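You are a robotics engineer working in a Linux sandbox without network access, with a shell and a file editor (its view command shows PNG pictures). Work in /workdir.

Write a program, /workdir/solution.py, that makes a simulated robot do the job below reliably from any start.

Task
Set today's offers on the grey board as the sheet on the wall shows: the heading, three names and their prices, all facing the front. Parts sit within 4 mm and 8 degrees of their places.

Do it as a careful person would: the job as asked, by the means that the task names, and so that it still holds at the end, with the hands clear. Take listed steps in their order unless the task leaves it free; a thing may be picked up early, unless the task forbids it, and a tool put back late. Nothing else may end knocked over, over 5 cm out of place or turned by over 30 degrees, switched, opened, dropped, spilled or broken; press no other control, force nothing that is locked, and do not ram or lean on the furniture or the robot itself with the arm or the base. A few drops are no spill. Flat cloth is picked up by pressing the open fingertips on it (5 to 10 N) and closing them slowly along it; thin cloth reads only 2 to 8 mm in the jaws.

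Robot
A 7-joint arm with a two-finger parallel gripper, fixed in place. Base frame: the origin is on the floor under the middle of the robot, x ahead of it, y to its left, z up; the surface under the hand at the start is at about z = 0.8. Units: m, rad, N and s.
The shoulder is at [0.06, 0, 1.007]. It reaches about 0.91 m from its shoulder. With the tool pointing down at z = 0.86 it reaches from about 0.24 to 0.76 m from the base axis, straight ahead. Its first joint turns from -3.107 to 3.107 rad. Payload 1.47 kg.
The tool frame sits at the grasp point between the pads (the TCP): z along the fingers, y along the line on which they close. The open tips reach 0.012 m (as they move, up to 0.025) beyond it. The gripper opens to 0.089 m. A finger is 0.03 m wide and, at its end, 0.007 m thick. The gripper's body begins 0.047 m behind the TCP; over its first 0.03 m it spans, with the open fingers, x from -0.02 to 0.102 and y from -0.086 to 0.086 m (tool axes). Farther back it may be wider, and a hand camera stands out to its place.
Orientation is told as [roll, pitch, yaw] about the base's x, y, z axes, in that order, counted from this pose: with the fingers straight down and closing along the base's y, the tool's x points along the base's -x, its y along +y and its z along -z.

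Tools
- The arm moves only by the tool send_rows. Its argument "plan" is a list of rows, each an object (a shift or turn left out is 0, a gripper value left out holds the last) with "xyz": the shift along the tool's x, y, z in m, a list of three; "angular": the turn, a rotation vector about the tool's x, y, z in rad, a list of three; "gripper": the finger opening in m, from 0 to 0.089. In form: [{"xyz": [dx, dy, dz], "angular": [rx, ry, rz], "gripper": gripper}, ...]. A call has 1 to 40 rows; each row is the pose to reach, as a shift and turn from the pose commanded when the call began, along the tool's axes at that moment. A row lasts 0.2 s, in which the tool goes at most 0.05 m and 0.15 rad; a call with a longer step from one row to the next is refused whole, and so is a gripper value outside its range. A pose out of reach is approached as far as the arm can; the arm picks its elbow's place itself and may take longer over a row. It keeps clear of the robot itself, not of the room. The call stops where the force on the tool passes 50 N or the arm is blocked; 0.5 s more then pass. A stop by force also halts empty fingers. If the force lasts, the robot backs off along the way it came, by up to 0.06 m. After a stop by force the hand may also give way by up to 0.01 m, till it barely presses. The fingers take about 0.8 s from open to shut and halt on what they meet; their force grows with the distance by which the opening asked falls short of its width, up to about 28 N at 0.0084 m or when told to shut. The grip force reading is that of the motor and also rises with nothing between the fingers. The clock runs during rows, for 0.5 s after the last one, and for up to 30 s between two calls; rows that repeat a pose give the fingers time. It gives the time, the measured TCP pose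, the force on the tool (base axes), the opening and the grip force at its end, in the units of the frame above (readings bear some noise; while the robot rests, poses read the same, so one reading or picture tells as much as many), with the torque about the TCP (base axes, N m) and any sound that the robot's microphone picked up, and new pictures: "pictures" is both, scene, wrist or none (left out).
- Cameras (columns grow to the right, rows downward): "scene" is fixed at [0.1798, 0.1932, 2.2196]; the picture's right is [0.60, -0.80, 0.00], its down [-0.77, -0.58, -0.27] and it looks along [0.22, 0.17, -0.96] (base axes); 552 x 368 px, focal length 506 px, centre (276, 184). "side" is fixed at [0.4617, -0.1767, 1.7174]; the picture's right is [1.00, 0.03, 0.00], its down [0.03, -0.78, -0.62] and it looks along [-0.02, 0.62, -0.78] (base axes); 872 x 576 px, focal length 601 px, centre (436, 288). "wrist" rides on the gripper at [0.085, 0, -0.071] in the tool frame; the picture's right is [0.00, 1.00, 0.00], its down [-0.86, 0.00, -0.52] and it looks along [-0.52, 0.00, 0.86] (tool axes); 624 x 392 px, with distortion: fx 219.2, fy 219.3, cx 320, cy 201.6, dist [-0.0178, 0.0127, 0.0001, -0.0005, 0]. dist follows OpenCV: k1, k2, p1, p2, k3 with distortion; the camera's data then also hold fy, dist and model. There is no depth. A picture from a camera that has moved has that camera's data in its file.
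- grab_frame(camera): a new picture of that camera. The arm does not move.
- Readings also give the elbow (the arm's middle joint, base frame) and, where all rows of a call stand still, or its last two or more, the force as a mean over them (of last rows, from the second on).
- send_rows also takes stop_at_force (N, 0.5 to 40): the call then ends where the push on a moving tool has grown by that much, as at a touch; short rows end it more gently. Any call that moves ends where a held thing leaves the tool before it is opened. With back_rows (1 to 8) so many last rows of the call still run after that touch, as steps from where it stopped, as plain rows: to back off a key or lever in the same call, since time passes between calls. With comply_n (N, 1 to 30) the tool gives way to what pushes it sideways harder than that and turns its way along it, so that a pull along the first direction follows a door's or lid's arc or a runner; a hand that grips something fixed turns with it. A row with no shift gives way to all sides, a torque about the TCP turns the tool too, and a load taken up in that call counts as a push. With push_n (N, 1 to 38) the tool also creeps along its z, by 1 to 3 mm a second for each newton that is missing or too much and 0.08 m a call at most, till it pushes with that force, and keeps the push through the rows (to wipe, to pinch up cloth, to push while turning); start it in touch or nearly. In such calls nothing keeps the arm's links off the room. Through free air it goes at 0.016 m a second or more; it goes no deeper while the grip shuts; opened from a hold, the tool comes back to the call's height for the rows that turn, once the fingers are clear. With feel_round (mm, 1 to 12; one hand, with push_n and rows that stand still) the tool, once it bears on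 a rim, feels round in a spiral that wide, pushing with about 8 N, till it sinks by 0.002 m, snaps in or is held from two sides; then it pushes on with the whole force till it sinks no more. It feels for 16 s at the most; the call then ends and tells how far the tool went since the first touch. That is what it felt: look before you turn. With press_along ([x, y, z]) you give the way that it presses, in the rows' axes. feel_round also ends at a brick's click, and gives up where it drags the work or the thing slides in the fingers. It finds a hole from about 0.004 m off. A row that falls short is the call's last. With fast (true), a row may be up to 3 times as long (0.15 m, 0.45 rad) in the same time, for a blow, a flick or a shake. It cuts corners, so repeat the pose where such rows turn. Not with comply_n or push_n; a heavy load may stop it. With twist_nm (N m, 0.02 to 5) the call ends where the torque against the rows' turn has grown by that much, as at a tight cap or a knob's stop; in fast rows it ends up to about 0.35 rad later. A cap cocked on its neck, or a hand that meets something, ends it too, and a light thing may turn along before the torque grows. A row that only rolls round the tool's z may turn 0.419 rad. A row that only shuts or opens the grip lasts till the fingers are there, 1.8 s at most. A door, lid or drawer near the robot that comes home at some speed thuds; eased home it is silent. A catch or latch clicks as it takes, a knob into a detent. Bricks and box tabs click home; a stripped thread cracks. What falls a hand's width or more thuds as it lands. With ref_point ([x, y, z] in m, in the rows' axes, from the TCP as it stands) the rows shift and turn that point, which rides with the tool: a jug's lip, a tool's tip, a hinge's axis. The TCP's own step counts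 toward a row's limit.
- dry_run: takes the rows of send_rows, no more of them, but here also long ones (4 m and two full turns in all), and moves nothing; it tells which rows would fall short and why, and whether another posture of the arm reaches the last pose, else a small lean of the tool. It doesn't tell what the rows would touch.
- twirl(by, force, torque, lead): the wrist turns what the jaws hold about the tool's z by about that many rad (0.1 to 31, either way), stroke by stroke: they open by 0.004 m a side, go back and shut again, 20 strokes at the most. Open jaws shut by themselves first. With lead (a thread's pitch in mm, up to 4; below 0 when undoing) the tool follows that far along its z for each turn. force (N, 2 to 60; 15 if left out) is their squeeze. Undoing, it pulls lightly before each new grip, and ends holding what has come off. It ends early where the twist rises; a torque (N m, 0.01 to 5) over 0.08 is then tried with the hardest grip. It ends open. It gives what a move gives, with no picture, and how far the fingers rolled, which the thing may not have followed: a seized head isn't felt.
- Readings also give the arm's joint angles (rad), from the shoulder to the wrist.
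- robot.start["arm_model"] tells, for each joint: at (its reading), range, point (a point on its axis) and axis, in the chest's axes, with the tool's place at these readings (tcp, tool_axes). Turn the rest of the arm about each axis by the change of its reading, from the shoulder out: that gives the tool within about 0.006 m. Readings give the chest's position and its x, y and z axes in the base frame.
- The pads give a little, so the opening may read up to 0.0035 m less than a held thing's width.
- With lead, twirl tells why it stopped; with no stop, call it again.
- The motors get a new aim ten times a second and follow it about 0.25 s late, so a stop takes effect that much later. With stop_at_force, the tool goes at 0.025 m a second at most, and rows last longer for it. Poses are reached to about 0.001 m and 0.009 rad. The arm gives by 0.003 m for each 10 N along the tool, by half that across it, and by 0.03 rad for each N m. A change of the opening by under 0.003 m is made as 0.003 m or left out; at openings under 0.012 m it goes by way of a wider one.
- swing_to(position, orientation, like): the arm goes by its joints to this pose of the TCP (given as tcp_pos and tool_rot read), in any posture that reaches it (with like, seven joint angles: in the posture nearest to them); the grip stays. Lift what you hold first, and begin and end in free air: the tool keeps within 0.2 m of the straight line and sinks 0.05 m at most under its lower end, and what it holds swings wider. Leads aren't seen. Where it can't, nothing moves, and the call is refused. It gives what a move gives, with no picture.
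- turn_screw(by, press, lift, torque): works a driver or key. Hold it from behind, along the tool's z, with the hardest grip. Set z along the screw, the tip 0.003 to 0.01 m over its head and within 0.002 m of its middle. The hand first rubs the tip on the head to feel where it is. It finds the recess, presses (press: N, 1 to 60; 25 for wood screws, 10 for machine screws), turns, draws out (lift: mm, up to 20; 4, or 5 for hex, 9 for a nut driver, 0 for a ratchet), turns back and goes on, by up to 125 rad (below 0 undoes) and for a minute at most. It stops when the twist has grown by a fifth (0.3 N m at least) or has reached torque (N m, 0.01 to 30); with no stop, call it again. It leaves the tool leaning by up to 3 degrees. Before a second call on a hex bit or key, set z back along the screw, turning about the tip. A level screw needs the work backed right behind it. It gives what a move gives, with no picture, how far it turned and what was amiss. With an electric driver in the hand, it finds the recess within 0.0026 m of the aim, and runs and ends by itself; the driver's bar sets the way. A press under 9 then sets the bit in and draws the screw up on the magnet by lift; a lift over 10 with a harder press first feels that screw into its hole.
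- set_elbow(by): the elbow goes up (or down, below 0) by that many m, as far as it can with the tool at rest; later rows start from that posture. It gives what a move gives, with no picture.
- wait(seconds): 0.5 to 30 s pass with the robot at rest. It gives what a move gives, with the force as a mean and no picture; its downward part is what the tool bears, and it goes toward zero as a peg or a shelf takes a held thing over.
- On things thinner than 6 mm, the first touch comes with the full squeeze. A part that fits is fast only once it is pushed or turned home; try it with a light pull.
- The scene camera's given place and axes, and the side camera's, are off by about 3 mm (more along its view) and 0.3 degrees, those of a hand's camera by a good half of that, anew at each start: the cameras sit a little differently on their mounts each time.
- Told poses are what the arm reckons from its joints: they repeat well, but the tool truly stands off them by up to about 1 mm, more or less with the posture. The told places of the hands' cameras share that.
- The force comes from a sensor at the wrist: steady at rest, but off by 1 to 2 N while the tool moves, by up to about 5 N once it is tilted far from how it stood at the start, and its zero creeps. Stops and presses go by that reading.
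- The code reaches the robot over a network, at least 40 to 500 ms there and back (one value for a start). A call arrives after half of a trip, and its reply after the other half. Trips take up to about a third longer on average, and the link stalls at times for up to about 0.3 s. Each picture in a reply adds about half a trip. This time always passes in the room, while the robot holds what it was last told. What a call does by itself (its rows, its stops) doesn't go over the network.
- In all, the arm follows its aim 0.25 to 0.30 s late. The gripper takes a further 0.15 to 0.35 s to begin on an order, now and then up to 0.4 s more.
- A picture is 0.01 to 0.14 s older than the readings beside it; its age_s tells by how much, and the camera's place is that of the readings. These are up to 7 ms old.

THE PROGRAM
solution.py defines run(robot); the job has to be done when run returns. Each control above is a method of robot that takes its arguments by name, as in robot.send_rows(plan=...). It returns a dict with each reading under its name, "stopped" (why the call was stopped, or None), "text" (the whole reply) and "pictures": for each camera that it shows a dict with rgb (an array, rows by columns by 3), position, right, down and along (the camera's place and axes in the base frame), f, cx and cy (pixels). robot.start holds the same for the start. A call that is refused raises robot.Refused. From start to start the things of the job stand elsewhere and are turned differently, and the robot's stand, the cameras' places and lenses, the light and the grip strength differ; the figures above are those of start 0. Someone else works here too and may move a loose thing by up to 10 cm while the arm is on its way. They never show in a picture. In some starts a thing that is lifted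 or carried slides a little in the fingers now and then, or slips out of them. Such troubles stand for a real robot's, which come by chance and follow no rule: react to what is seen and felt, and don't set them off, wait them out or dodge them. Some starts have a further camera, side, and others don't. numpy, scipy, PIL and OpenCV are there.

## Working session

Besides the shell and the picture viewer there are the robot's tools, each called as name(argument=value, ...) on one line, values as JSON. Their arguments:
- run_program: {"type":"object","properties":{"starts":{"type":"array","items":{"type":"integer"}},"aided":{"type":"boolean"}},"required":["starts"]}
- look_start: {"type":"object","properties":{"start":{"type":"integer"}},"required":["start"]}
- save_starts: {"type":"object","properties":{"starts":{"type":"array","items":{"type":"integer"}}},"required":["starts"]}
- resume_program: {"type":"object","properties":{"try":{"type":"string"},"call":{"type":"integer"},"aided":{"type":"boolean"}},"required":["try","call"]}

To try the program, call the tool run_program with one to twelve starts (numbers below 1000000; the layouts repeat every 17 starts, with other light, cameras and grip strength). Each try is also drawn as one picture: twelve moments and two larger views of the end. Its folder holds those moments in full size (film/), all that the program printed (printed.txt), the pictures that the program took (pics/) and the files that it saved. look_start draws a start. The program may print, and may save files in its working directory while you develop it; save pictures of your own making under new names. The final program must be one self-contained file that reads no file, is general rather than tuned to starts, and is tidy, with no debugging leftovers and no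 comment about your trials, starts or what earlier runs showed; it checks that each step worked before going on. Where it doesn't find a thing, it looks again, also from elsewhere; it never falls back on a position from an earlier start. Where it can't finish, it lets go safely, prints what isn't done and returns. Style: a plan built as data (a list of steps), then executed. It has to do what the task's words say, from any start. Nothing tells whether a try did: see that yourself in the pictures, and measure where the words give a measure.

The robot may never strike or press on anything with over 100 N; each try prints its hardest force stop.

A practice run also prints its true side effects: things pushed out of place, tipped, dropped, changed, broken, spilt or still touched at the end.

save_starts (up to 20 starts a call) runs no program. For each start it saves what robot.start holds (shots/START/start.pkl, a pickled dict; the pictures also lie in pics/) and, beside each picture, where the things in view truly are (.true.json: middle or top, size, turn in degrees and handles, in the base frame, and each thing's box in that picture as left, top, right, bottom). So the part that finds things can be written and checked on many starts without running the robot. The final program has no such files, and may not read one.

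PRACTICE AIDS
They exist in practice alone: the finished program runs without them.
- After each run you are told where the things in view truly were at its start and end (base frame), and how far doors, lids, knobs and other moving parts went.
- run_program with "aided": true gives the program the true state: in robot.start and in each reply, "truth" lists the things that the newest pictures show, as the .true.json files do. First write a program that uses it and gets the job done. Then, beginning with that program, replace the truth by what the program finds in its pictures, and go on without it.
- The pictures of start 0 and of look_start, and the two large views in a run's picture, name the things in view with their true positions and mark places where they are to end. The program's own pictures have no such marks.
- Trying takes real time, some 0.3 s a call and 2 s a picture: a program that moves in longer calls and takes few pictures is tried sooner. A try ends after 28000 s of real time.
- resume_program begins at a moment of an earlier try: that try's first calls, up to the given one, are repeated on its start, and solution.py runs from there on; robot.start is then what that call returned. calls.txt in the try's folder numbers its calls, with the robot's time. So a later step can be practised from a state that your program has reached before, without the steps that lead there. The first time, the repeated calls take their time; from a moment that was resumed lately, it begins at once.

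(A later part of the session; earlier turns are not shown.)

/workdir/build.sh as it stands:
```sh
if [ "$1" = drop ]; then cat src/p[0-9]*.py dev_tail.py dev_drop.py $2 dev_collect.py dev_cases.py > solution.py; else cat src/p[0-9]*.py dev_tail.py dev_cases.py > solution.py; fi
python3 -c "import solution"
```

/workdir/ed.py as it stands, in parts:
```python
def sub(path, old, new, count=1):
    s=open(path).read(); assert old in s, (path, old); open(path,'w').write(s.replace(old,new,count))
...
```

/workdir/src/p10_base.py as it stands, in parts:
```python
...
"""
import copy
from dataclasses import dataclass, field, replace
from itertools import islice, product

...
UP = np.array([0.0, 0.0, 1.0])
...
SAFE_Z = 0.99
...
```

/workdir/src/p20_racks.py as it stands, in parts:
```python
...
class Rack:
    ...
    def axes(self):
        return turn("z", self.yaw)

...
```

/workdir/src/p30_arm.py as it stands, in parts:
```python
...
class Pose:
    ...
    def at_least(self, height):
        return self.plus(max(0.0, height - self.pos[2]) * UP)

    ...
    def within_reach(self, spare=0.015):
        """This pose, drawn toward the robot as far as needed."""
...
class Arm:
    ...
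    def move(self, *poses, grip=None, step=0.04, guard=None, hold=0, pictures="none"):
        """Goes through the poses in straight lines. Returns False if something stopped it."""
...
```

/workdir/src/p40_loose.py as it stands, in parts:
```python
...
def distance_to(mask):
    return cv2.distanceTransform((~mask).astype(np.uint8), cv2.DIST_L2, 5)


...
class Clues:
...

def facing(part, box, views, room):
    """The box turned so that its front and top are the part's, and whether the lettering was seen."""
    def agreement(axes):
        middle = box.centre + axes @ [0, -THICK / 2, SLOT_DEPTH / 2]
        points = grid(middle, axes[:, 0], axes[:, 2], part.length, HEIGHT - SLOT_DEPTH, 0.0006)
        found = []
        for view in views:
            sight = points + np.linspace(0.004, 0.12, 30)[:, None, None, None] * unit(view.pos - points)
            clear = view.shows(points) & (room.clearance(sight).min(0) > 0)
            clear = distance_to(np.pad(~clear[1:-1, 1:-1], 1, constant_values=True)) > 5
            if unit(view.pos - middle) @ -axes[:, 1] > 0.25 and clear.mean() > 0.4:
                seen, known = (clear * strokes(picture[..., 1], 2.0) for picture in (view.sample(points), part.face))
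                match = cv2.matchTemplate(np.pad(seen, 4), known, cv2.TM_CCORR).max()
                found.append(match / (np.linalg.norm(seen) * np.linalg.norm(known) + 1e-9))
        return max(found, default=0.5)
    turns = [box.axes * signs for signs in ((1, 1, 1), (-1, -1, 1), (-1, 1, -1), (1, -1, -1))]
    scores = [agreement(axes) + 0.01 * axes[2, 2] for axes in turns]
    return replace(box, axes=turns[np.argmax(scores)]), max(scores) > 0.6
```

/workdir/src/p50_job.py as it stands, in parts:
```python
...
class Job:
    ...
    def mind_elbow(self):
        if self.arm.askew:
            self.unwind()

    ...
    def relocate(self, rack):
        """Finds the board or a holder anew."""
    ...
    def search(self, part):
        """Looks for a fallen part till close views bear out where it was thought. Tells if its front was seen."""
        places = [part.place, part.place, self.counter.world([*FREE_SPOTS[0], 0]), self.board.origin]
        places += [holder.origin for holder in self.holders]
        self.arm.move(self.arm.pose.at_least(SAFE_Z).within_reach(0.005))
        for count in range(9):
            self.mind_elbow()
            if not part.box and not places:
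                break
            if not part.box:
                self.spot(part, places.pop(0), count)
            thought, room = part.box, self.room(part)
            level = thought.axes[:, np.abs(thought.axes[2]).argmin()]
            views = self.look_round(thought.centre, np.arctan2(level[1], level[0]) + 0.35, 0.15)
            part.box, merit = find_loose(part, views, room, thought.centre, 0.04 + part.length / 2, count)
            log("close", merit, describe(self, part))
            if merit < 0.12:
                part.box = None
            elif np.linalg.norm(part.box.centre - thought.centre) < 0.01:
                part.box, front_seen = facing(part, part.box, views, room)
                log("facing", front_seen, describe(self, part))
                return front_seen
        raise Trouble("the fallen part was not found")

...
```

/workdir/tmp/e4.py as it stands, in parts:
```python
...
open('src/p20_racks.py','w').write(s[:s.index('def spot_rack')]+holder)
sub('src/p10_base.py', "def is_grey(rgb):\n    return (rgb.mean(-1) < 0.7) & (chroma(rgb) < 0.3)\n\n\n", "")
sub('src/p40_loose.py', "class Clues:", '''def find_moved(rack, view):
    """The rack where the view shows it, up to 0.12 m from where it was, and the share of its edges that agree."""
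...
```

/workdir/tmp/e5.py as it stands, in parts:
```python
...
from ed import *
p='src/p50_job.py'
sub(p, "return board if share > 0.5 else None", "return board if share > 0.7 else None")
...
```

```bash
cd /workdir && python3 summ.py 'runs/016_*16' ; awk -F'[][]' '$2>=235 && $2<=440' runs/016_start16/log.txt | cut -c1-260; cat dev_tail.py
```

```text
016_start16 501 BELIEFholder [-28 -36 0  
  [51]drop R.88e0[-179 -3 22] up [ 0. 1. -0.] c.76e0f drag[-67 67 0  c.76e1 c.76e1f <w48 m4 r0 p0 >p-0> c.76e0f <w48 m4 r0 p-37 >p53> c.59e0F <w8 m4 r0 p-0 >p-0> c.46e1F <w8 m4 r0 p45 >p-45> c.66e0F <w8 m4 r0 p-0> BELIEFholder [ 23 -42 0  rack0.98 
  [179]drop R.68e1[221 -50 42] up [0. 0. 1.] c.70e1F <w8 m4 r-0 p-0> BELIEFholder [26 -2 0  rack0.99 
  [208]drop R.41e1[135 -92 4] up [0. 1. 0.] c.39e1f <w48 m4 r0 p-0 >p-0> c.37e1f <w30 m4 r0 p52 >p-38> c.20e0F <w8 m4 r-0 p-0> 
  [259]SLIP R.39e1[ -9 -156 4] up [-0. 1. 0.] c.35e1f <w30 m4 r0 p-0 >p-0> c.36e1f <w30 m4 r-0 p52 >p-37> c.21e3F <w30 m4 r0 p-38 >p52> c.38e0f <w30 m4 r-0 p52 >p-37> c.27F <w30 m4 r-0 p-38 >p52> c.38e0f <w30 m4 r-0 p52 >p-37> c.27e1F <w30 m4 r-0 p-38 >p53> c.35e2f <w30 m4 r0 p52 >p-38> c.30F <w30 m4 r-0 p-38 >p53> c.38e0f <w30 m4 r0 p52 >p-38> 
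  [419]TROUBLE 7 Trouble('the fallen part could not be stood up')  c.27e0F <w8 m4 r0 p-0> BELIEFboard [ 34 -38 0  [485]share0.241 rack0.94 
  final min 0.935
[236] close 0.371 at [  -1 -166    4] up [0. 1. 0.] err [-0.8 -0.1 -0. ] tilt 90
[236] facing False at [  -1 -166    4] up [0. 1. 0.] err [-0.8 -0.1 -0. ] tilt 90
[238] grasp w30 m4 r0 p52 up [0. 0. 1.] >p-38
[240] pick [0. 0. 0.] [0.6, 0.4, 0.5]
[241] closed 30.000 [0.5, 0.6, 0.6]
[245] put [ 0.416 -0.582 -0.238] [0.1, 0.5, 1.4] 30.000
[252] close 0.201 at [   0 -165   24] up [ 0. -0.  1.] err [-0.3  0.1 -0. ] tilt 0
[252] facing True at [   0 -165   24] up [ 0. -0.  1.] err [-0.3  0.1 -0. ] tilt 0
[254] grasp w8 m4 r-0 p-0 up None
[256] pick [0. 0. 0.] [-0.1, 0.5, 0.7]
[257] closed 8.100 [-0.2, 0.7, 0.7]
[259] DROP 0.000 stopped in row 10: the held thing left the tool; the commanded pose is now the measured one [ 0.009 -0.115  0.161]
[264] rough 0.395 at [  -9 -156    4] up [-0.  1.  0.] err [-1.  -0.1 -0. ] tilt 90
[268] close 0.355 at [  -9 -156    4] up [0. 1. 0.] err [-1.  -0.1 -0. ] tilt 90
[268] facing False at [  -9 -156    4] up [0. 1. 0.] err [-1.  -0.1 -0. ] tilt 90
[270] grasp w30 m4 r0 p-0 up [0. 1. 0.] >p-0
[272] pick [0. 0. 0.] [0.2, 0.4, 0.5]
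[273] closed 30.000 [0.2, 0.4, 0.7]
[277] put [ 1.566 -0.12   0.246] [0.3, 0.4, 1.0] 30.000
[284] close 0.366 at [   0 -165    4] up [-0.  1.  0.] err [-1.2 -0.5 -0. ] tilt 90
[284] facing False at [   0 -165    4] up [-0.  1.  0.] err [-1.2 -0.5 -0. ] tilt 90
[286] grasp w30 m4 r-0 p52 up [0. 0. 1.] >p-37
[288] pick [0. 0. 0.] [0.5, 0.3, 0.6]
[289] closed 30.000 [0.6, 0.1, 0.4]
[293] put [ 0.716 -0.682 -0.238] [0.4, 0.8, 1.3] 30.000
[298] straightened [0.482, -0.527, -0.01, 2.128, -0.007, 1.534, 0.009]
[302] close 0.218 at [  -2 -165   24] up [ 0. -0.  1.] err [-2.8  0.2 -0. ] tilt 180
[302] facing True at [  -2 -165   24] up [-0. -0. -1.] err [-2.8  0.2 -0. ] tilt 180
[305] grasp w30 m4 r0 p-38 up [0. 1. 0.] >p52
[307] pick [0. 0. 0.] [0.2, 0.8, 1.1]
[308] closed 30.000 [0.2, 0.9, 1.5]
[311] put [ 0.282 -0.035 -0.457] [-0.5, 0.5, 1.1] 30.000
[318] close 0.387 at [  40 -186    4] up [ 0.  1. -0.] err [ 0.  -0.3 -0. ] tilt 90
[318] facing False at [  40 -186    4] up [-0.  1.  0.] err [ 0.  -0.3 -0. ] tilt 90
[320] grasp w30 m4 r-0 p52 up [0. 0. 1.] >p-37
[322] pick [0. 0. 0.] [-0.5, 0.2, 0.9]
[323] closed 30.000 [-0.3, 0.1, 1.2]
[326] put [0.616 0.118 1.062] [-0.1, 0.6, 1.8] 30.000
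[333] close 0.278 at [   0 -164   24] up [-0. -0.  1.]
[333] facing True at [   0 -164   24] up [ 0. -0. -1.]
[335] grasp w30 m4 r-0 p-38 up [0. 1. 0.] >p52
[337] pick [0. 0. 0.] [-0.1, 0.9, 1.1]
[338] closed 30.000 [0.1, 0.8, 1.0]
[341] put [1.182 0.365 0.043] [-0.5, 0.3, 1.2] 30.000
[348] close 0.380 at [  40 -185    4] up [ 0.  1. -0.] err [-0.1 -0.3 -0. ] tilt 90
[348] facing False at [  40 -185    4] up [-0.  1.  0.] err [-0.1 -0.3 -0. ] tilt 90
[350] grasp w30 m4 r-0 p52 up [0. 0. 1.] >p-37
[352] pick [0. 0. 0.] [-0.4, 0.4, 0.9]
[353] closed 30.000 [-0.5, 0.4, 1.0]
[356] put [ 1.016 -0.082  0.262] [-0.3, 0.8, 1.8] 30.000
[363] close 0.279 at [   0 -164   24] up [-0. -0.  1.] err [-0.6  0.3 -0. ] tilt 180
[363] facing True at [   0 -164   24] up [ 0. -0. -1.] err [-0.6  0.3 -0. ] tilt 180
[365] grasp w30 m4 r-0 p-38 up [0. 1. 0.] >p53
[367] pick [0. 0. 0.] [-0.2, 1.2, 1.0]
[368] closed 30.000 [-0.3, 1.2, 1.0]
[371] put [ 0.082 -0.135 -0.057] [-0.5, 0.6, 1.0] 30.000
[378] close 0.359 at [  39 -186    4] up [-0.  1. -0.] err [-1.1 -1.2 -0. ] tilt 90
[378] facing False at [  39 -186    4] up [0. 1. 0.] err [-1.1 -1.2 -0. ] tilt 90
[380] grasp w30 m4 r0 p52 up [0. 0. 1.] >p-38
[382] pick [0. 0. 0.] [-0.6, 0.8, 0.9]
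[383] closed 30.000 [-0.6, 1.1, 1.3]
[386] put [ 0.916 -0.282  0.962] [-0.1, 1.0, 1.3] 30.000
[393] close 0.302 at [   1 -165   24] up [-0. -0.  1.]
[393] facing True at [   1 -165   24] up [ 0. -0. -1.]
[395] grasp w30 m4 r-0 p-38 up [0. 1. 0.] >p53
[397] pick [0. 0. 0.] [-0.4, 1.5, 1.0]
[398] closed 30.000 [-0.3, 1.4, 1.2]
[401] put [0.682 0.265 0.443] [-0.6, 1.0, 1.3] 30.000
[408] close 0.382 at [  40 -185    4] up [0. 1. 0.] err [-0.3 -0.2 -0. ] tilt 90
[408] facing False at [  40 -185    4] up [0. 1. 0.] err [-0.3 -0.2 -0. ] tilt 90
[410] grasp w30 m4 r0 p52 up [0. 0. 1.] >p-38
[412] pick [0. 0. 0.] [-0.3, 1.4, 1.4]
[413] closed 30.000 [-0.3, 1.5, 1.4]
[417] put [0.516 0.818 0.262] [-0.1, 1.6, 1.4] 30.000
[419] TROUBLE 7 Trouble('the fallen part could not be stood up') 
[424] close 0.279 at [   0 -164   24] up [0. 0. 1.] err [ 0.2 -0.3 -0. ] tilt 0
[424] facing True at [   0 -164   24] up [0. 0. 1.] err [ 0.2 -0.3 -0. ] tilt 0
[426] grasp w8 m4 r0 p-0 up None
[428] pick [0. 0. 0.] [-0.4, 1.5, 0.8]
[429] closed 8.100 [-0.5, 1.2, 1.0]
[433] over 7 0.974 [ 0.517 -0.296  0.008] grip [-0.267  0.022 -0.667] [ 0.181 -0.     0.007]
[434] depth 12.450 [-0.4, 1.3, 3.2]
[438] hover 4 0.970 [-0.632 -0.937 -0.029]


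# ---- development harness (not part of the final program)
import pickle as _pickle, time as _time
np.set_printoptions(precision=3, suppress=True, linewidth=200)
_LOG = []
_REC = None
def log(*a):
    line = f"[{len(_REC.log) - 1 if _REC else 0}] " + " ".join(f"{x:.3f}" if isinstance(x, (float, np.floating)) else str(x) for x in a)
    _LOG.append(line)
    if _ECHO: print(line)
_ECHO = False
def _trace(e):
    import traceback
    return '' if isinstance(e, Trouble) else traceback.format_exc()
def describe(job, part):
    b = part.box; s = f"at {np.round(job.board.local(b.centre) * 1000).astype(int)} up {np.round(b.axes[2], 2)}"
    tr = job.arm.reply.get('truth') or []
    tr = [t for t in (tr['things'] if isinstance(tr, dict) else tr) if abs(max(t['size']) - max(part.length, HEIGHT)) < 0.003]
    if tr:
        t = min(tr, key=lambda t: np.linalg.norm(b.centre - t['centre']))
        s += f" err {np.round((b.centre - t['centre']) @ job.board.axes * 1000, 1)} tilt {t['tilt']}"
    return s
def describe_grasp(g, onward):
    return (f"w{g.width*1000:.0f} m{g.margin*1000:.0f} r{np.degrees(g.pose.roll):.0f} p{np.degrees(g.pose.pitch):.0f} up {g.up}"
            + (f" >p{np.degrees(onward[-1].pitch):.0f}" if onward else ""))
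class _Rec:
    def __init__(s, robot):
        s._r = robot; s.start = robot.start; s.Refused = robot.Refused; s.log = [('start', {}, s._strip(robot.start))]
    def _strip(s, r):
        r = dict(r); r['pictures'] = {c: {k: v for k, v in p.items() if k != 'rgb'} for c, p in (r.get('pictures') or {}).items()}
        return r
    def __getattr__(s, n):
        f = getattr(s._r, n)
        def g(**kw):
            try: r = f(**kw)
            except s.Refused as e:
                s.log.append((n, kw, {'refused': str(e)})); raise
            s.log.append((n, kw, s._strip(r))); return r
        return g
_run = run
def run(robot):
    global _REC
    _REC = rec = _Rec(robot); t = _time.time(); _LOG.clear()
    try: _run(rec)
    finally:
        if not _ECHO:
            _pickle.dump(rec.log, open('rec.pkl', 'wb')); open('log.txt', 'w').write("\n".join(_LOG) + "\n")
        print('real s', round(_time.time() - t), 'cpu', round(_time.process_time()))
```

```bash
cd /workdir && python3 summ.py 'runs/016_*15' ; python3 summ.py 'runs/016_*t6'; cat dev_force.py dev_drop.py; cat src/p20_racks.py
```

```text
016_start15 390 BELIEFboard [ 7 -30 0  
  [31]drop R.04e1[-85 26 74] up [-0.02 -0.01 1. ] c.05e1 R.04e74[-227 -131 47] up [ 0.33 0.41 -0.85] c.01e121 R.20e10[-95 25 93] up [ 0.01 -0.78 0.63] c.00e1 R.01e176[ 2 178 58] up [0.99 0.09 0.13] c.00e179 R.00e136[-199 -192 26] up [-0.71 0.68 -0.19] c.00e211 R.00e243[ 69 -163 33] up [0.39 0.87 0.31] c.00e352 
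  [84]TROUBLE 1 Trouble('the fallen part was not found')  R.07e0[-84 26 75] up [-0.03 0.01 1. ] c.03e1 R.04e49[-240 -100 78] up [-0.75 0.65 0.09] c.06e113 R.20e14[-97 18 97] up [ 0.06 0.72 -0.69] c.01e1 R.16e158[ -9 164 57] up [ 0.99 0.11 -0.11] c.00e188 R.04e1[-84 26 74] up [0.01 0. 1. ] c.01e1 R.01e326[ 180 -165 36] up [-0.63 0.74 0.25] c.00e293 
  [133]TROUBLE 1 Trouble('the fallen part was not found')  R.05e1[-84 26 75] up [-0. 0. 1.] c.04e1 R.03e173[-16 184 51] up [-0.31 -0.66 0.69] c.00e190 R.22e39[-121 12 97] up [ 0.03 0.72 -0.69] c0.0e0 R.15e139[-44 158 55] up [ 1. -0. -0.] c.00e185 R.00e187[ -89 -162 37] up [-0.38 0.72 0.57] c.01e165 R.04e504[ 391 -144 25] up [-0.11 -0.1 0.99] c.04e530 
  [183]TROUBLE 1 Trouble('the fallen part was not found')  FAILED [190]share0.229 rack0.88 [202]share0.604 rack0.85 [205]share0.637 BELIEFholder [ 16 -47 0  rack0.99 BELIEFholder [ 22 -79 0  rack0.99 
  final min -0.606 R.56e1[-77 -1 68] up [-0.01 0.76 0.65] c.49e1F drag[-24 -0 0 c.60e1F <w48 m4 r-40 p38 >p-53> c.63e1 c.70e1F <w48 m4 r0 p38 >p-52> c.27e2F <w8 m4 r-0 p-37 >p52> c.33e1F <w8 m4 r0 p0> 
  final min 0.927
016_start6 317 BELIEFboard [ 2 -19 0  [50]share0.204 rack0.92 
  [73]drop R.57e0[147 34 4] up [-0. 1. -0.] c.39e1F drag[ 0 88 0 c.47e0F c.46e0F c.47e0F drag[14 -6 0  c.49e0F <w48 m4 r-0 p38 >p37> c.38e1F <w30 m1 r0 p45 >p-45> TOUCH[1.362 0.542 1.558 c.44e0 c.34e1F <w30 m4 r0 p-0 >p-0> c.40e1F <w30 m4 r0 p53 >p-38> c.22e0F <w8 m4 r0 p0> 
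  [229]drop R.68e0[248 -10 42] up [-0. 0. 1.] c.59e0F <w8 m4 r-0 p-0 >p0> c.20e0F <w8 m4 r-0 p0> 
  final min 0.887

# ---- test-only: forces drags, and spoils what the job believes about the racks
_regrasps0 = Job.regrasps
_rng = _random.Random(5)
def _regrasps(self, part, front):
    if getattr(part, 'dragged', 0) < 1 and self.wanted.index(part) % 3 == 0 and drags(part.box, self.room(part), []) and abs(part.box.axes[2, 2]) < 0.99:
        part.dragged = 1; return iter(())
    return _regrasps0(self, part, front)
Job.regrasps = _regrasps
_set0 = Job.set_part
def _set(self, part, slot):
    rng = self.arm.robot.rng
    if part.rack and rng.random() < 0.08:
        h = part.rack; s = np.array([self.side(h.origin) * rng.uniform(0, 0.03), -rng.uniform(0.0, 0.09), 0])
        h.origin = h.origin + self.counter.axes @ s; h.yaw += rng.uniform(-0.2, 0.2); log('BELIEF holder', s * 1000)
    elif rng.random() < 0.08:
        s = np.array([rng.uniform(-0.05, 0.05), -rng.uniform(0.0, 0.05), 0])
        self.board.origin = self.board.origin + self.counter.axes @ s; self.board.yaw += rng.uniform(-0.1, 0.1); log('BELIEF board', s * 1000)
    return _set0(self, part, slot)
Job.set_part = _set

# ---- test-only: lets parts fall at random moments of the carry, to practise the recovery
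import random as _random
_DROP_P = 0.4
_DROP_ROWS = (3, 22)
class _Dropper:
    def __init__(s, robot):
        s._r = robot; s.start = robot.start; s.Refused = robot.Refused
        s.rng = _random.Random(int(np.asarray(robot.start['pictures']['wrist']['rgb'], np.int64).sum()))
        s.left = None; s.armed = False
    def __getattr__(s, n): return getattr(s._r, n)
    def arm_once(s):
        s.left = s.rng.randint(*_DROP_ROWS) if s.rng.random() < _DROP_P else None
    def send_rows(s, **kw):
        plan = kw['plan']
        if s.left is not None and ('stop_at_force' in kw or 'push_n' in kw or 'gripper' in plan[0]): s.left = None
        if s.left is not None:
            if s.left < len(plan):
                k = s.left; s.left = None
                rows = [dict(r, gripper=0.016) if i >= k else r for i, r in enumerate(plan[:k + 3])]
                s._r.send_rows(plan=rows, pictures='none')
                r = dict(s._r.send_rows(plan=[{'gripper': 0.0}], pictures=kw.get('pictures', 'none')))
                r['stopped'] = 'stopped in row 1: the held thing left the tool (test)'
                log('TESTDROP')
                return r
            s.left -= len(plan)
        return s._r.send_rows(**kw)


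# ---------------------------------------------------------------- racks and their edges

def outline(low, high, eye, radius=0.0, spacing=0.006):
    """Points on the contour of a box seen from 'eye', with the edge's direction and outward normal."""
    low, high = np.array(low, float), np.array(high, float)
    found = []
    for axis in range(3):
        a, b = (axis + 1) % 3, (axis + 2) % 3
        count = max(2, int((high[axis] - low[axis]) / spacing))
        for side_a in (-1, 1):
            for side_b in (-1, 1):
                corner, out = (low + high) / 2, np.zeros(3)
                out[[a, b]] = side_a, side_b
                corner = corner + out * (high - low) / 2
                facing = (eye - corner) * out > 0
                if facing[a] == facing[b]:
                    continue
                along = np.eye(3)[axis]
                normal = unit(np.cross(along, corner - eye))
                normal = normal * np.sign(normal @ out)
                for t in np.linspace(-1, 1, count) * ((high[axis] - low[axis]) / 2 - 0.002):
                    found.append((corner + t * along + radius * (normal - out), along, normal))
    return np.array(found).reshape(-1, 3, 3)


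def hidden(points, eye, boxes):
    """Which points lie in or behind one of the boxes."""
    way = eye - points
    way[np.abs(way) < 1e-9] = 1e-9
    result = np.zeros(len(points), bool)
    for low, high in boxes:
        t = np.stack([(np.array(low) - points) / way, (np.array(high) - points) / way])
        enter, leave = t.min(0).max(1), t.max(0).min(1)
        result |= (enter < leave) & (leave > 0) & (enter < 1)
    return result


@dataclass(eq=False)
class Rack:
    """The board or a holder: a body with slots.

    'parts' maps a slot's number to what stands in it, 'slid' is how far the robot has slid it.
    """
    slots: list
    blocks: list
    origin: np.ndarray
    yaw: float
    parts: dict = field(default_factory=dict)
    slid: np.ndarray = field(default_factory=lambda: np.zeros(3))

    @property
    def axes(self):
        return turn("z", self.yaw)

    def world(self, local):
        return self.origin + np.asarray(local, float) @ self.axes.T

    def local(self, world):
        return (np.asarray(world, float) - self.origin) @ self.axes

    def rim(self, slot):
        return self.world(self.slots[slot][:3])

    def part_box(self, slot):
        x, y, rim, length = self.slots[slot]
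        half = np.array([length / 2, THICK / 2, 0])
        return np.array([x, y, rim]) - half, np.array([x, y, rim + HEIGHT - SLOT_DEPTH]) + half

    def boxes(self, grow=0.0):
        return ([(np.add(low, 2e-4), np.subtract(high, 2e-4)) for low, high in self.blocks]
                + [(low - grow, high + grow) for low, high in map(self.part_box, self.parts)])

    def slot_rims(self, slot):
        x, y, rim, length = self.slots[slot]
        ex, ey = np.eye(3)[:2]
        found = []
        for side in (-1, 1):
            for t in np.linspace(-1, 1, int(length / 0.006)) * (length / 2 - 0.003):
                found.append(((x + t, y + side * (THICK + SLOT_PLAY) / 2, rim), ex, side * ey))
            for t in (-0.002, 0.0, 0.002):
                found.append(((x + side * (length + SLOT_PLAY) / 2, y + t, rim), ey, side * ex))
        return np.array(found)

    def edges(self, view, with_parts, spacing):
        """The edges that the view shows, in the rack's frame, and which of them are slot rims."""
        eye = self.local(view.pos)
        rims = [self.slot_rims(slot) for slot in range(len(self.slots)) if slot not in self.parts]
        body = np.concatenate([outline(*block, eye, spacing=spacing) for block in self.blocks])
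        body = body[~hidden(body[:, 0] + 0.001 * body[:, 2], 2 * body[:, 0] - eye, self.boxes())]
        edges = np.concatenate(rims + [body])
        is_rim = np.arange(len(edges)) < len(edges) - len(body)
        keep = ~hidden(edges[:, 0], eye, self.boxes(grow=0.003))
        edges, is_rim = edges[keep], is_rim[keep]
        for slot in self.parts if with_parts else ():
            low, high = self.part_box(slot)
            part = outline(low, high, eye, EDGE_RADIUS, 0.01)
            others = [self.part_box(other) for other in self.parts if other != slot]
            part = part[(part[:, 0, 2] > low[2] + 0.005) & ~hidden(part[:, 0], eye, others)]
            edges, is_rim = np.concatenate([edges, part]), np.append(is_rim, np.zeros(len(part), bool))
        keep = view.shows(self.world(edges[:, 0]))
        return edges[keep], is_rim[keep]


def find_edges(view, edges, dark_inside, reach):
    """For each expected edge point: the pixel of the best edge across it, its normal, and if it is clear."""
    pixels = view.project(edges[:, 0])
    tangent = unit(view.project(edges[:, 0] + 1e-4 * edges[:, 1]) - pixels)
    normal = tangent[:, ::-1] * [-1, 1]
    normal *= np.sign(((view.project(edges[:, 0] + 1e-4 * edges[:, 2]) - pixels) * normal).sum(1))[:, None]
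    steps = np.arange(-reach - 2, reach + 2.01, 0.25)
    profile = 0
    for aside in (-1, 0, 1):
        line = ((pixels + aside * tangent)[:, None] + steps[:, None] * normal[:, None]).astype(np.float32)
        profile = profile + cv2.remap(view.rgb, line[..., 0], line[..., 1], cv2.INTER_CUBIC,
                                      borderMode=cv2.BORDER_REPLICATE).clip(0) ** 2.2 / 3
    slope = 4 * gaussian_filter1d(profile, 2, axis=1, order=1)
    strength = np.where(dark_inside[:, None], slope.mean(2), np.sqrt((slope ** 2).mean(2)))
    contrast = strength / (gaussian_filter1d(profile.mean(2), 6, axis=1) + 0.01)
    peak = (strength > np.roll(strength, 1, 1)) & (strength >= np.roll(strength, -1, 1)) & (np.abs(steps) <= reach)
    merit = peak * np.minimum(contrast, 0.5) * np.exp(-0.5 * (steps / reach) ** 2)
    rows, best = np.arange(len(edges)), merit.argmax(1).clip(1, len(steps) - 2)
    before, top, after = (strength[rows, best + k] for k in (-1, 0, 1))
    offset = steps[best] + 0.125 * np.clip((after - before) / np.maximum(2 * top - before - after, 1e-9), -1, 1)
    return pixels + offset[:, None] * normal, normal, merit[rows, best] > 0.08


def fit_rack(rack, views, reaches, spread, with_parts=False, camera_spread=None, cover=None, spacing=0.012, few=30):
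    """Fits the rack's place (and, if asked, the camera's error) to the edges in the views.

    spread: how far x, y, z and the turn may be off. cover: which points something else hides.
    Returns the fitted rack, the camera's error and the share of the edge points (or of 'few') that agree.
    """
    scale = np.array(list(spread) + list(camera_spread or ()))
    params = np.zeros(len(scale))

    def state(params):
        change = params * scale
        moved = copy.copy(rack)
        moved.origin, moved.yaw = rack.origin + change[:3], rack.yaw + change[3]
        return moved, [view.shifted(change[4:]) for view in views] if camera_spread else views

    def misses(params, found):
        moved, cameras = state(params)
        return [((view.project(moved.world(points)) - pixels) * normals).sum(1)
                for view, (points, pixels, normals) in zip(cameras, found)]

    share = 0.0
    for reach in reaches:
        moved, cameras = state(params)
        found, total = [], 0
        for view in cameras:
            edges, is_rim = moved.edges(view, with_parts, spacing)
            if cover is not None:
                keep = ~cover(moved.world(edges[:, 0]), view)
                edges, is_rim = edges[keep], is_rim[keep]
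            if not len(edges):
                return rack, np.zeros(6), 0.0
            in_world = edges @ moved.axes.T
            in_world[:, 0] += moved.origin
            pixels, normals, clear = find_edges(view, in_world, is_rim, reach)
            found.append((edges[clear, 0], pixels[clear], normals[clear]))
            total += len(edges)

        def cost(params):
            miss = np.concatenate(misses(params, found)) / (0.2 * reach)
            return np.concatenate([0.5 * np.sign(miss) * np.sqrt(np.log1p(miss ** 2)), params])
        params = least_squares(cost, params, max_nfev=15).x
        share = (np.abs(np.concatenate(misses(params, found))) < 1.2).sum() / max(total, few)
    return state(params)[0], (params * scale)[4:], share


def spot_holder(views, counter, side):
    """The score (1 is perfect), rough place and turn of the wooden holder on one side of the board."""
    step = 0.004
    points = grid(counter.world([0.3 * side, -0.06, 0.018]), *counter.axes.T[:2], 0.6, 0.6, step)
    wood, count = np.zeros((2,) + points.shape[:2], np.float32)
    for view in views:
        rgb, seen = view.sample(points), view.shows(points)
        wood += seen * np.where(is_wood(rgb), 1.0, np.where(chroma(rgb) > 0.35, 0.5, 0.0))
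        count += seen
    layer = np.where(count > 0, wood / np.maximum(count, 1) - 0.3, 0).astype(np.float32)

    def weights(x, y):
        outside = np.maximum(np.abs(x) - 0.0975, np.abs(y) - 0.125)
        rough = np.clip(-outside / step * 2, -1, 1) * (outside < 0.02)
        return rough / (0.7 * (rough > 0).sum() - 0.3 * rough[rough < 0].sum())
    return best_match([(layer, weights)], counter.yaw + np.radians(np.arange(-45, 46, 1.5)), points)
```

```bash
cd /workdir && python3 - <<'E'
from ed import sub
p='src/p40_loose.py'
sub(p,'''    return cv2.distanceTransform((~mask).astype(np.uint8), cv2.DIST_L2, 5)''','''    return np.minimum(cv2.distanceTransform((~mask).astype(np.uint8), cv2.DIST_L2, 5), sum(mask.shape))''')
sub(p,'''def facing(part, box, views, room):
    """The box turned so that its front and top are the part's, and whether the lettering was seen."""
''','''def facing(part, box, views, room, expected):
    """The box turned so that its front and top are the part's, and whether the lettering was seen.

    Where the lettering cannot tell, the axes nearest to the expected ones are taken.
    """
''')
sub(p,"agreement(axes) + 0.01 * axes[2, 2] for","agreement(axes) + 0.01 * np.sum(axes * expected) for")
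p='src/p50_job.py'
sub(p,'''        self.arm.move(self.arm.pose.at_least(SAFE_Z).within_reach(0.005))
        for count in range(9):
            self.mind_elbow()
            if not part.box and not places:
                break
''','''        expected = part.box.axes if part.box else np.diag(UP)
        self.arm.move(self.arm.pose.at_least(SAFE_Z).within_reach(0.005))
        for count in range(9):
            self.mind_elbow()
            if not part.box and not places:
                break
            if not part.box and count == 1:
                for rack in [self.board] + self.holders:
                    with suppress(Trouble):
                        self.relocate(rack)
''')
sub(p,"facing(part, part.box, views, room)","facing(part, part.box, views, room, expected)")
sub('src/p10_base.py',"import copy\n","import copy\nfrom contextlib import suppress\n")
E
grep -n "facing(" *.py | grep -v solution | head; sh build.sh drop dev_force.py; cat dev_collect.py | head -30; cat src/p25_read.py
```

```text
stuckset.py:7:            box,m=find_loose(part,views,room,c['around'],c['radius']); box,f=facing(part,box,views,room)
tchain.py:19:        box,m=find_loose(part,views,room,c['around'],c['radius']); box,_=facing(part,box,views,room)
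tface.py:11:    box,seen=facing(part,box,views,room)
_take0 = Job.take
_carry0 = Job.carry
def _carry2(self, *poses, **o):
    if len(poses) == 4 and abs(poses[3].pos[2] - poses[0].pos[2] - 0.058) < 1e-6: self.arm.robot.arm_once()
    return _carry0(self, *poses, **o)
Job.carry = _carry2
_run1 = _run
class _Enough(BaseException): pass
_look0 = Arm.look
def _look(s, *a, **k):
    if len(_REC.log) > 650: raise _Enough()
    return _look0(s, *a, **k)
Arm.look = _look
def _run(robot):
    try: _run1(_Dropper(robot))
    except _Enough: print('cut off by the test harness')


# ---------------------------------------------------------------- reading the sheet and the parts

def blobs(mask, least_area):
    """The boxes (left, top, width, height) of the solid, oblong patches in a mask."""
    stats = cv2.connectedComponentsWithStats(binary_fill_holes(mask).astype(np.uint8), connectivity=4)[2]
    return [box[:4] for box in stats[1:] if box[4] > max(least_area, 0.75 * box[2] * box[3])]


def wall_points(board, back, step):
    return grid(board.world([0, back, 0.4]), board.axes[:, 0], UP, 0.9, 0.5, step)


def wall_distance(views, board):
    """How far the sheet hangs behind the board's middle: where two views of it agree."""
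    def disagreement(back):
        points = wall_points(board, back, 0.004)
        one, other = (view.sample(points) for view in views)
        coloured = np.maximum(chroma(one), chroma(other)) > 0.35
        coloured &= views[0].shows(points) & views[1].shows(points)
        return np.abs(one - other)[coloured].mean() if coloured.sum() > 300 else np.inf
    rough = min(np.arange(0.1, 0.4, 0.008), key=disagreement)
    return min(rough + np.arange(-0.007, 0.0075, 0.001), key=disagreement)


def read_sheet(views, board, back):
    """The pictures of the sheet's fields in the order of the board's slots, or None."""
    points = wall_points(board, back, 0.001)
    seen = [view.shows(points) / np.linalg.norm(points - view.pos, axis=-1) ** 4 for view in views]
    sheet = sum(view.sample(points) * weight[..., None] for view, weight in zip(views, seen))
    sheet = (sheet / np.maximum(sum(seen), 1e-9)[..., None]).astype(np.float32)
    coloured = cv2.morphologyEx((chroma(sheet) > 0.33).astype(np.uint8), cv2.MORPH_OPEN, np.ones((2, 2)))
    bars = sorted((box for box in blobs(coloured, 3000) if box[2] > 2 * box[3]), key=lambda box: box[1])
    if len(bars) != 4:
        return None
    boxes = list(bars)
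    for left, top, width, height in bars[1:]:
        band = sheet[top:top + height, left + width:left + width + 4 * height].mean(2)
        for level in np.linspace(0.85, 0.55, 7) * np.percentile(band, 90):
            light = binary_fill_holes(np.pad(band > level, ((1, 1), (0, 0))))[1:-1]
            cells = sorted((box for box in blobs(light, 0.4 * height ** 2) if box[2] < height), key=lambda box: box[0])
            if len(cells) >= 3 and np.ptp([cell[2] for cell in cells[:3]]) < 0.12 * height:
                break
        else:
            return None
        boxes += [(left + width + cell[0], top, cell[2], height) for cell in cells[:3]]
    return [sheet[top:top + height, left:left + width] for left, top, width, height in boxes]


def face_of(rack, slot, views):
    """The picture of the front of the part in a slot, from the view that shows it best, or None."""
    low, high = rack.part_box(slot)
    local = grid(np.array([(low[0] + high[0]) / 2, low[1], (low[2] + high[2]) / 2]), np.eye(3)[0], UP,
                 high[0] - low[0], high[2] - low[2], 0.0006)
    points, others = rack.world(local), [rack.part_box(other) for other in rack.parts if other != slot]

    def worth(view):
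        eye = rack.local(view.pos)
        clear = view.shows(points[::4, ::4]).ravel() & ~hidden(local[::4, ::4].reshape(-1, 3), eye, others)
        corners = view.project(points[[0, 0, -1, -1], [0, -1, -1, 0]]).astype(np.float32)
        return (eye[1] < low[1]) * clear.mean() ** 6 * cv2.contourArea(corners)
    best = max(views, key=worth)
    return best.sample(points) if worth(best) > 60 else None


def lettering(picture, dark_ink):
    """A field's or a face's ground colour and its lettering, at 48 rows to its height."""
    size = (int(round(48 * picture.shape[1] / picture.shape[0])), 48)
    picture = cv2.resize(picture, size, interpolation=cv2.INTER_AREA)[2:-2, 5:-5]
    light = np.pad(cv2.GaussianBlur(picture[..., 1], (0, 0), 0.7), 8, mode="edge")
    ink = cv2.morphologyEx(light, cv2.MORPH_BLACKHAT if dark_ink else cv2.MORPH_TOPHAT,
                           np.ones((17, 17), np.uint8))[8:-8, 8:-8]
    ground = np.median(picture[ink <= np.percentile(ink, 40)], 0)
    return ground / ground.sum(), np.pad(ink, 8)


def strokes(ink, blur):
    band = cv2.GaussianBlur(ink, (0, 0), blur) - cv2.GaussianBlur(ink, (0, 0), 5)
    return band / (np.linalg.norm(band) + 1e-9)


def likeness(wanted, face):
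    """How well a part's face agrees with a field of the sheet in colour and lettering (1 is perfect)."""
    if face is None:
        return -1.0
    rows = wanted[:, 4:-4, 1].mean(1)
    dark_ink = np.median(rows[12:-12]) < np.median(rows[[3, 4, 5, -6, -5, -4]])
    (colour, pattern), (face_colour, ink) = lettering(wanted, dark_ink), lettering(face, dark_ink)
    margins = [(int(0.25 * size),) * 2 for size in pattern.shape]
    inks = [np.pad(strokes(ink, blur), margins) for blur in (1.0, 1.8, 2.6)]
    agreement = 0.0
    for width in range(int(0.8 * pattern.shape[1]), int(1.3 * pattern.shape[1]), 2):
        size = (width, int(round(width * pattern.shape[0] / pattern.shape[1])))
        if size[0] <= inks[0].shape[1]:
            scaled = strokes(cv2.resize(pattern, size), 1.0)
            agreement = max(agreement, *(cv2.matchTemplate(each, scaled, cv2.TM_CCORR).max() for each in inks))
    return agreement - 2 * max(0.0, np.abs(colour - face_colour).sum() - 0.2)
```

run_program(starts=[15,16,2,9], aided=true)

```text
start 15: the program ran to its end; ended at 510 s after 176 calls; force stops 0; side effects: none; picture: runs/017_start15/film.png
truly, at the start (base frame, m): heading plate middle [0.318, 0.61, 0.83], turned -52.0 degrees; noodle name plate middle [0.236, 0.546, 0.83], turned -52.0 degrees; number seven tile middle [0.547, 0.214, 0.83], turned -51.0 degrees; number eight tile middle [0.496, 0.172, 0.83], turned -51.0 degrees; number zero tile middle [0.536, 0.122, 0.83], turned -51.0 degrees; salt name plate middle [0.154, 0.481, 0.83], turned -52.0 degrees; number eight tile middle [0.639, 0.205, 0.83], turned -51.0 degrees; number two tile middle [0.679, 0.155, 0.83], turned -51.0 degrees; number five tile middle [0.576, 0.073, 0.83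], turned -51.0 degrees; vinegar name plate middle [0.277, 0.578, 0.83], turned -52.0 degrees; number seven tile middle [0.69, 0.247, 0.83], turned -51.0 degrees; number four tile middle [0.65, 0.296, 0.83], turned -51.0 degrees; number zero tile middle [0.599, 0.255, 0.83], turned -51.0 degrees; polenta name plate middle [0.195, 0.514, 0.83], turned -52.0 degrees; offers board middle [0.433, 0.362, 0.851], turned -45.0 degrees; name plate holder middle [0.236, 0.546, 0.809], turned -52.0 degrees
truly, at the end (base frame, m): heading plate middle [0.491, 0.421, 0.914], turned -45.0 degrees; noodle name plate middle [0.413, 0.422, 0.888], turned -45.0 degrees; number seven tile middle [0.39, 0.289, 0.836], turned -45.0 degrees; number eight tile middle [0.493, 0.341, 0.888], turned -45.0 degrees; number zero tile middle [0.44, 0.24, 0.836], turned -45.0 degrees; salt name plate middle [0.374, 0.383, 0.862], turned -45.0 degrees; number eight tile middle [0.43, 0.327, 0.862], turned -45.0 degrees; number two tile middle [0.454, 0.303, 0.862], turned -45.0 degrees; number five tile middle [0.479, 0.278, 0.862], turned -45.0 degrees; vinegar name plate middle [0.335, 0.344, 0.836], turned -45.0 degrees; number seven tile middle [0.468, 0.366, 0.888], turned -45.0 degrees; number four tile middle [0.415, 0.263, 0.836], turned -45.0 degrees; number zero tile middle [0.517, 0.317, 0.888], turned -45.0 degrees; offers board middle [0.433, 0.362, 0.851], turned -45.0 degrees; number three tile middle [0.587, 0.163, 0.83], turned -51.0 degrees; polenta name plate middle [0.195, 0.514, 0.83], turned -52.0 degrees
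real s 566 cpu 55

start 16: the program ran to its end; ended at 2044 s after 531 calls; force stops 0; side effects: none; picture: runs/017_start16/film.png
truly, at the start (base frame, m): heading plate middle [0.389, 0.499, 0.83], turned -35.0 degrees; noodle name plate middle [0.329, 0.413, 0.83], turned -35.0 degrees; number seven tile middle [0.631, 0.067, 0.83], turned -39.0 degrees; number eight tile middle [0.589, 0.015, 0.83], turned -39.0 degrees; number zero tile middle [0.639, -0.025, 0.83], turned -39.0 degrees; salt name plate middle [0.27, 0.328, 0.83], turned -35.0 degrees; number eight tile middle [0.722, 0.078, 0.83], turned -39.0 degrees; number two tile middle [0.772, 0.039, 0.83], turned -39.0 degrees; number five tile middle [0.689, -0.065, 0.83], turned -39.0 degrees; vinegar name plate middle [0.359, 0.456, 0.83], turned -35.0 degrees; number seven tile middle [0.763, 0.13, 0.83], turned -39.0 degrees; number four tile middle [0.713, 0.17, 0.83], turned -39.0 degrees; number zero tile middle [0.672, 0.118, 0.83], turned -39.0 degrees; polenta name plate middle [0.3, 0.371, 0.83], turned -35.0 degrees; name plate holder middle [0.329, 0.413, 0.809], turned -35.0 degrees
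truly, at the end (base frame, m): heading plate middle [0.562, 0.279, 0.914], turned -45.0 degrees; noodle name plate middle [0.484, 0.281, 0.888], turned -45.0 degrees; number seven tile middle [0.461, 0.147, 0.836], turned -45.0 degrees; number eight tile middle [0.564, 0.2, 0.888], turned -45.0 degrees; number zero tile middle [0.589, 0.175, 0.888], turned -45.0 degrees; salt name plate middle [0.445, 0.241, 0.862], turned -45.0 degrees; number eight tile middle [0.5, 0.186, 0.862], turned -45.0 degrees; number two tile middle [0.524, 0.161, 0.862], turned -45.0 degrees; number five tile middle [0.549, 0.137, 0.862], turned -45.0 degrees; vinegar name plate middle [0.405, 0.203, 0.836], turned -45.0 degrees; number seven tile middle [0.539, 0.225, 0.888], turned -45.0 degrees; number four tile middle [0.486, 0.122, 0.836], turned -45.0 degrees; number zero tile middle [0.51, 0.098, 0.836], turned -45.0 degrees; offers board middle [0.504, 0.221, 0.851], turned -45.0 degrees; polenta name plate middle [0.3, 0.371, 0.83], turned -35.0 degrees; number three tile middle [0.681, 0.029, 0.83], turned -38.0 degrees
truly, parts that move: left stock cupboard door turns from 0 (shut) to 108 (open) degrees: 0 at the start, 0 to 0 on the way, 0 at the end
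real s 2086 cpu 306

start 2: the program ran to its end; ended at 740 s after 214 calls; force stops 0; side effects: none; picture: runs/017_start2/film.png
truly, at the start (base frame, m): heading plate middle [0.392, 0.591, 0.83], turned -54.0 degrees; noodle name plate middle [0.308, 0.53, 0.83], turned -54.0 degrees; number seven tile middle [0.574, 0.162, 0.83], turned -47.0 degrees; number eight tile middle [0.526, 0.117, 0.83], turned -47.0 degrees; number zero tile middle [0.569, 0.07, 0.83], turned -47.0 degrees; salt name plate middle [0.224, 0.468, 0.83], turned -54.0 degrees; number eight tile middle [0.665, 0.161, 0.83], turned -47.0 degrees; number two tile middle [0.709, 0.115, 0.83], turned -47.0 degrees; number five tile middle [0.613, 0.024, 0.83], turned -47.0 degrees; vinegar name plate middle [0.35, 0.56, 0.83], turned -54.0 degrees; number seven tile middle [0.713, 0.206, 0.83], turned -47.0 degrees; number four tile middle [0.669, 0.253, 0.83], turned -47.0 degrees; number zero tile middle [0.622, 0.208, 0.83], turned -47.0 degrees; polenta name plate middle [0.266, 0.499, 0.83], turned -54.0 degrees; name plate holder middle [0.308, 0.53, 0.809], turned -54.0 degrees; offers board middle [0.504, 0.362, 0.851], turned -45.0 degrees
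truly, at the end (base frame, m): heading plate middle [0.562, 0.421, 0.914], turned -45.0 degrees; noodle name plate middle [0.483, 0.422, 0.888], turned -45.0 degrees; number seven tile middle [0.461, 0.288, 0.836], turned -45.0 degrees; number eight tile middle [0.5, 0.328, 0.862], turned -45.0 degrees; number zero tile middle [0.588, 0.317, 0.888], turned -45.0 degrees; salt name plate middle [0.445, 0.383, 0.862], turned -45.0 degrees; number eight tile middle [0.563, 0.342, 0.888], turned -45.0 degrees; number two tile middle [0.525, 0.303, 0.862], turned -45.0 degrees; number five tile middle [0.549, 0.278, 0.862], turned -45.0 degrees; vinegar name plate middle [0.406, 0.344, 0.836], turned -45.0 degrees; number seven tile middle [0.539, 0.366, 0.888], turned -45.0 degrees; number four tile middle [0.486, 0.264, 0.836], turned -45.0 degrees; number zero tile middle [0.511, 0.239, 0.836], turned -45.0 degrees; offers board middle [0.504, 0.362, 0.851], turned -45.0 degrees; number three tile middle [0.617, 0.116, 0.83], turned -47.0 degrees; polenta name plate middle [0.266, 0.499, 0.83], turned -54.0 degrees
real s 786 cpu 61

start 9: the program ran to its end; ended at 1383 s after 367 calls; force stops 0; side effects: none; picture: runs/017_start9/film.png
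truly, at the start (base frame, m): heading plate middle [0.449, 0.574, 0.83], turned -49.0 degrees; noodle name plate middle [0.37, 0.506, 0.83], turned -49.0 degrees; number seven tile middle [0.66, 0.163, 0.83], turned -46.0 degrees; number eight tile middle [0.613, 0.117, 0.83], turned -46.0 degrees; number zero tile middle [0.657, 0.071, 0.83], turned -46.0 degrees; salt name plate middle [0.291, 0.439, 0.83], turned -49.0 degrees; number eight tile middle [0.752, 0.163, 0.83], turned -46.0 degrees; number two tile middle [0.797, 0.117, 0.83], turned -46.0 degrees; number five tile middle [0.702, 0.025, 0.83], turned -46.0 degrees; vinegar name plate middle [0.409, 0.54, 0.83], turned -49.0 degrees; number seven tile middle [0.8, 0.209, 0.83], turned -46.0 degrees; number four tile middle [0.755, 0.255, 0.83], turned -46.0 degrees; number zero tile middle [0.708, 0.209, 0.83], turned -46.0 degrees; polenta name plate middle [0.33, 0.472, 0.83], turned -49.0 degrees; name plate holder middle [0.37, 0.506, 0.809], turned -49.0 degrees
truly, at the end (base frame, m): heading plate middle [0.633, 0.421, 0.914], turned -45.0 degrees; noodle name plate middle [0.554, 0.422, 0.888], turned -45.0 degrees; number seven tile middle [0.532, 0.288, 0.836], turned -45.0 degrees; number eight tile middle [0.634, 0.342, 0.888], turned -45.0 degrees; number zero tile middle [0.581, 0.239, 0.836], turned -45.0 degrees; salt name plate middle [0.516, 0.383, 0.862], turned -45.0 degrees; number eight tile middle [0.571, 0.328, 0.862], turned -45.0 degrees; number two tile middle [0.595, 0.303, 0.862], turned -44.0 degrees; number five tile middle [0.62, 0.278, 0.862], turned -45.0 degrees; vinegar name plate middle [0.477, 0.344, 0.836], turned -45.0 degrees; number seven tile middle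 [0.61, 0.366, 0.888], turned -45.0 degrees; number four tile middle [0.557, 0.263, 0.836], turned -45.0 degrees; number zero tile middle [0.659, 0.317, 0.888], turned -45.0 degrees; offers board middle [0.575, 0.362, 0.851], turned -45.0 degrees; polenta name plate middle [0.33, 0.472, 0.83], turned -49.0 degrees; number three tile middle [0.704, 0.118, 0.83], turned -46.0 degrees
real s 1388 cpu 175
```

```bash
cd /workdir && python3 summ.py 'runs/017_*'
```

```text
017_start15 174 BELIEFboard [ 7 -30 0  
  [31]drop R.06e1[-94 27 76] up [-0.03 -0.01 1. ] c.05e1 rack0.97 rack0.99 rack0.98 R.48e1[-86 -2 74] up [0. 0. 1.] c.37e1F <w8 m4 r-0 p0> BELIEFholder [ 16 -47 0  rack0.99 BELIEFholder [ 22 -79 0  rack0.99 
  final min 0.93
017_start16 529 BELIEFholder [-28 -36 0  
  [51]drop R.54e0[-166 -15 58] up [-0.32 0.04 0.94] c.61e0F drag[-22 22 0  c.78e0 c.76e1F <w48 m4 r-0 p0 >p-0> c.80e1F <w48 m4 r0 p37 >p-52> 
  [97]SLIP R.87e1[ -34 -181 4] up [-0. 1. 0.] c.72e1F <w48 m4 r0 p38 >p-53> c.60e0F <w8 m4 r0 p-45 >p45> c.65e1F <w8 m4 r-0 p0> BELIEFholder [ 23 -42 0  rack1.0 
  [163]SLIP R.63e0[261 82 22] up [-0. -1. -0.] c.70e0f <w30 m1 r-0 p52 >p-37> c.23e0F <w8 m4 r-0 p-0> 
  [215]drop R.48e0[ 128 -131 4] up [-0. 1. 0.] c.35e0F drag[-33 -33 0  c.39e0F <w30 m4 r-0 p52 >p-38> TOUCH[ 1.158  0.384 15.148 c.38e0F <w30 m4 r0 p45 >p-45> TOUCH[ 1.143 -0.3    4.869 c.37e0F <w30 m1 r-0 p52 >p-38> TOUCH[ 1.357  0.69  15.048 c.34e0F <w30 m1 r-0 p45 >p-45> TOUCH[ 1.267 -0.392  3.169 c.36e0F <w30 m4 r-0 p0 >p-0> c.36e1F <w30 m4 r0 p52 >p-38> 
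  [309]SLIP R.48e1[ 43 -177 6] up [0.03 1. 0.07] c.38e1F <w30 m4 r0 p52 >p-37> c.28e1F <w8 m4 r-0 p0> BELIEFholder [26 -2 0  rack0.99 
  [353]drop R.38e0[137 -36 4] up [-0. 1. 0.] c.34e1f <w48 m1 r0 p7 >p8> c.39e1f <w30 m1 r0 p45 >p-45> TOUCH[ 0.423 -0.025  6.262 c.33e1f <w30 m4 r0 p-0 >p0> c.37e0f <w30 m4 r-0 p53 >p-37> c.26e1F <w30 m4 r0 p-37 >p52> c.41e1f <w30 m4 r-0 p52 >p-37> c.21e1F <w8 m4 r0 p0> BELIEFboard [ 34 -38 0  [513]share0.222 rack0.95 
  final min 0.957
017_start2 212 BELIEFholder [ -6 -38 0  rack0.99 
  [61]drop R.37e1[73 26 91] up [ 1. -0.04 -0.02] c.30e0F <w8 m4 r-0 p-46 >p45> c.27e2F <w8 m4 r0 p-0> BELIEFboard [32 -7 0  
  [123]drop R.43e1[ 145 -163 30] up [-0. 0. 1.] c.45e1F <w8 m4 r-0 p-0> [141]share0.377 rack0.96 BELIEFholder [ 7 -17 0  rack0.99 
  final min 0.909
017_start9 365 
  [38]SLIP R.64e1[-259 -188 13] up [-0. 0.89 -0.45] c.71e1f drag[192 0 0 c.69e2 c.73e1f <w48 m4 r0 p37 >p-53> c.45e1F <w8 m4 r-0 p-45 >p45> c.51e2F <w8 m4 r-0 p-0> 
  [128]drop R.55e2[ 69 -13 54] up [-0. 1. 0.] c.52e2F <w30 m4 r-0 p-0 >p0> c.35e2F <w30 m4 r0 p52 >p-38> c.24e2F <w8 m4 r0 p-0> BELIEFholder [ 23 -84 0  rack0.99 
  [218]drop R.56e2[333 -83 22] up [ 0. 1. -0.] c.63e2F <w30 m4 r-0 p-0 >p-0> c.36e2F <w30 m4 r-0 p53 >p-38> c.29e3F <w8 m4 r0 p0> 
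  [287]drop R.39e2[ 52 -128 4] up [0. 1. 0.] c.37e2F <w30 m4 r-0 p-0 >p0> c.40e2F <w30 m4 r0 p53 >p-37> c.29e3F <w8 m4 r0 p0> 
  final min 0.939
```

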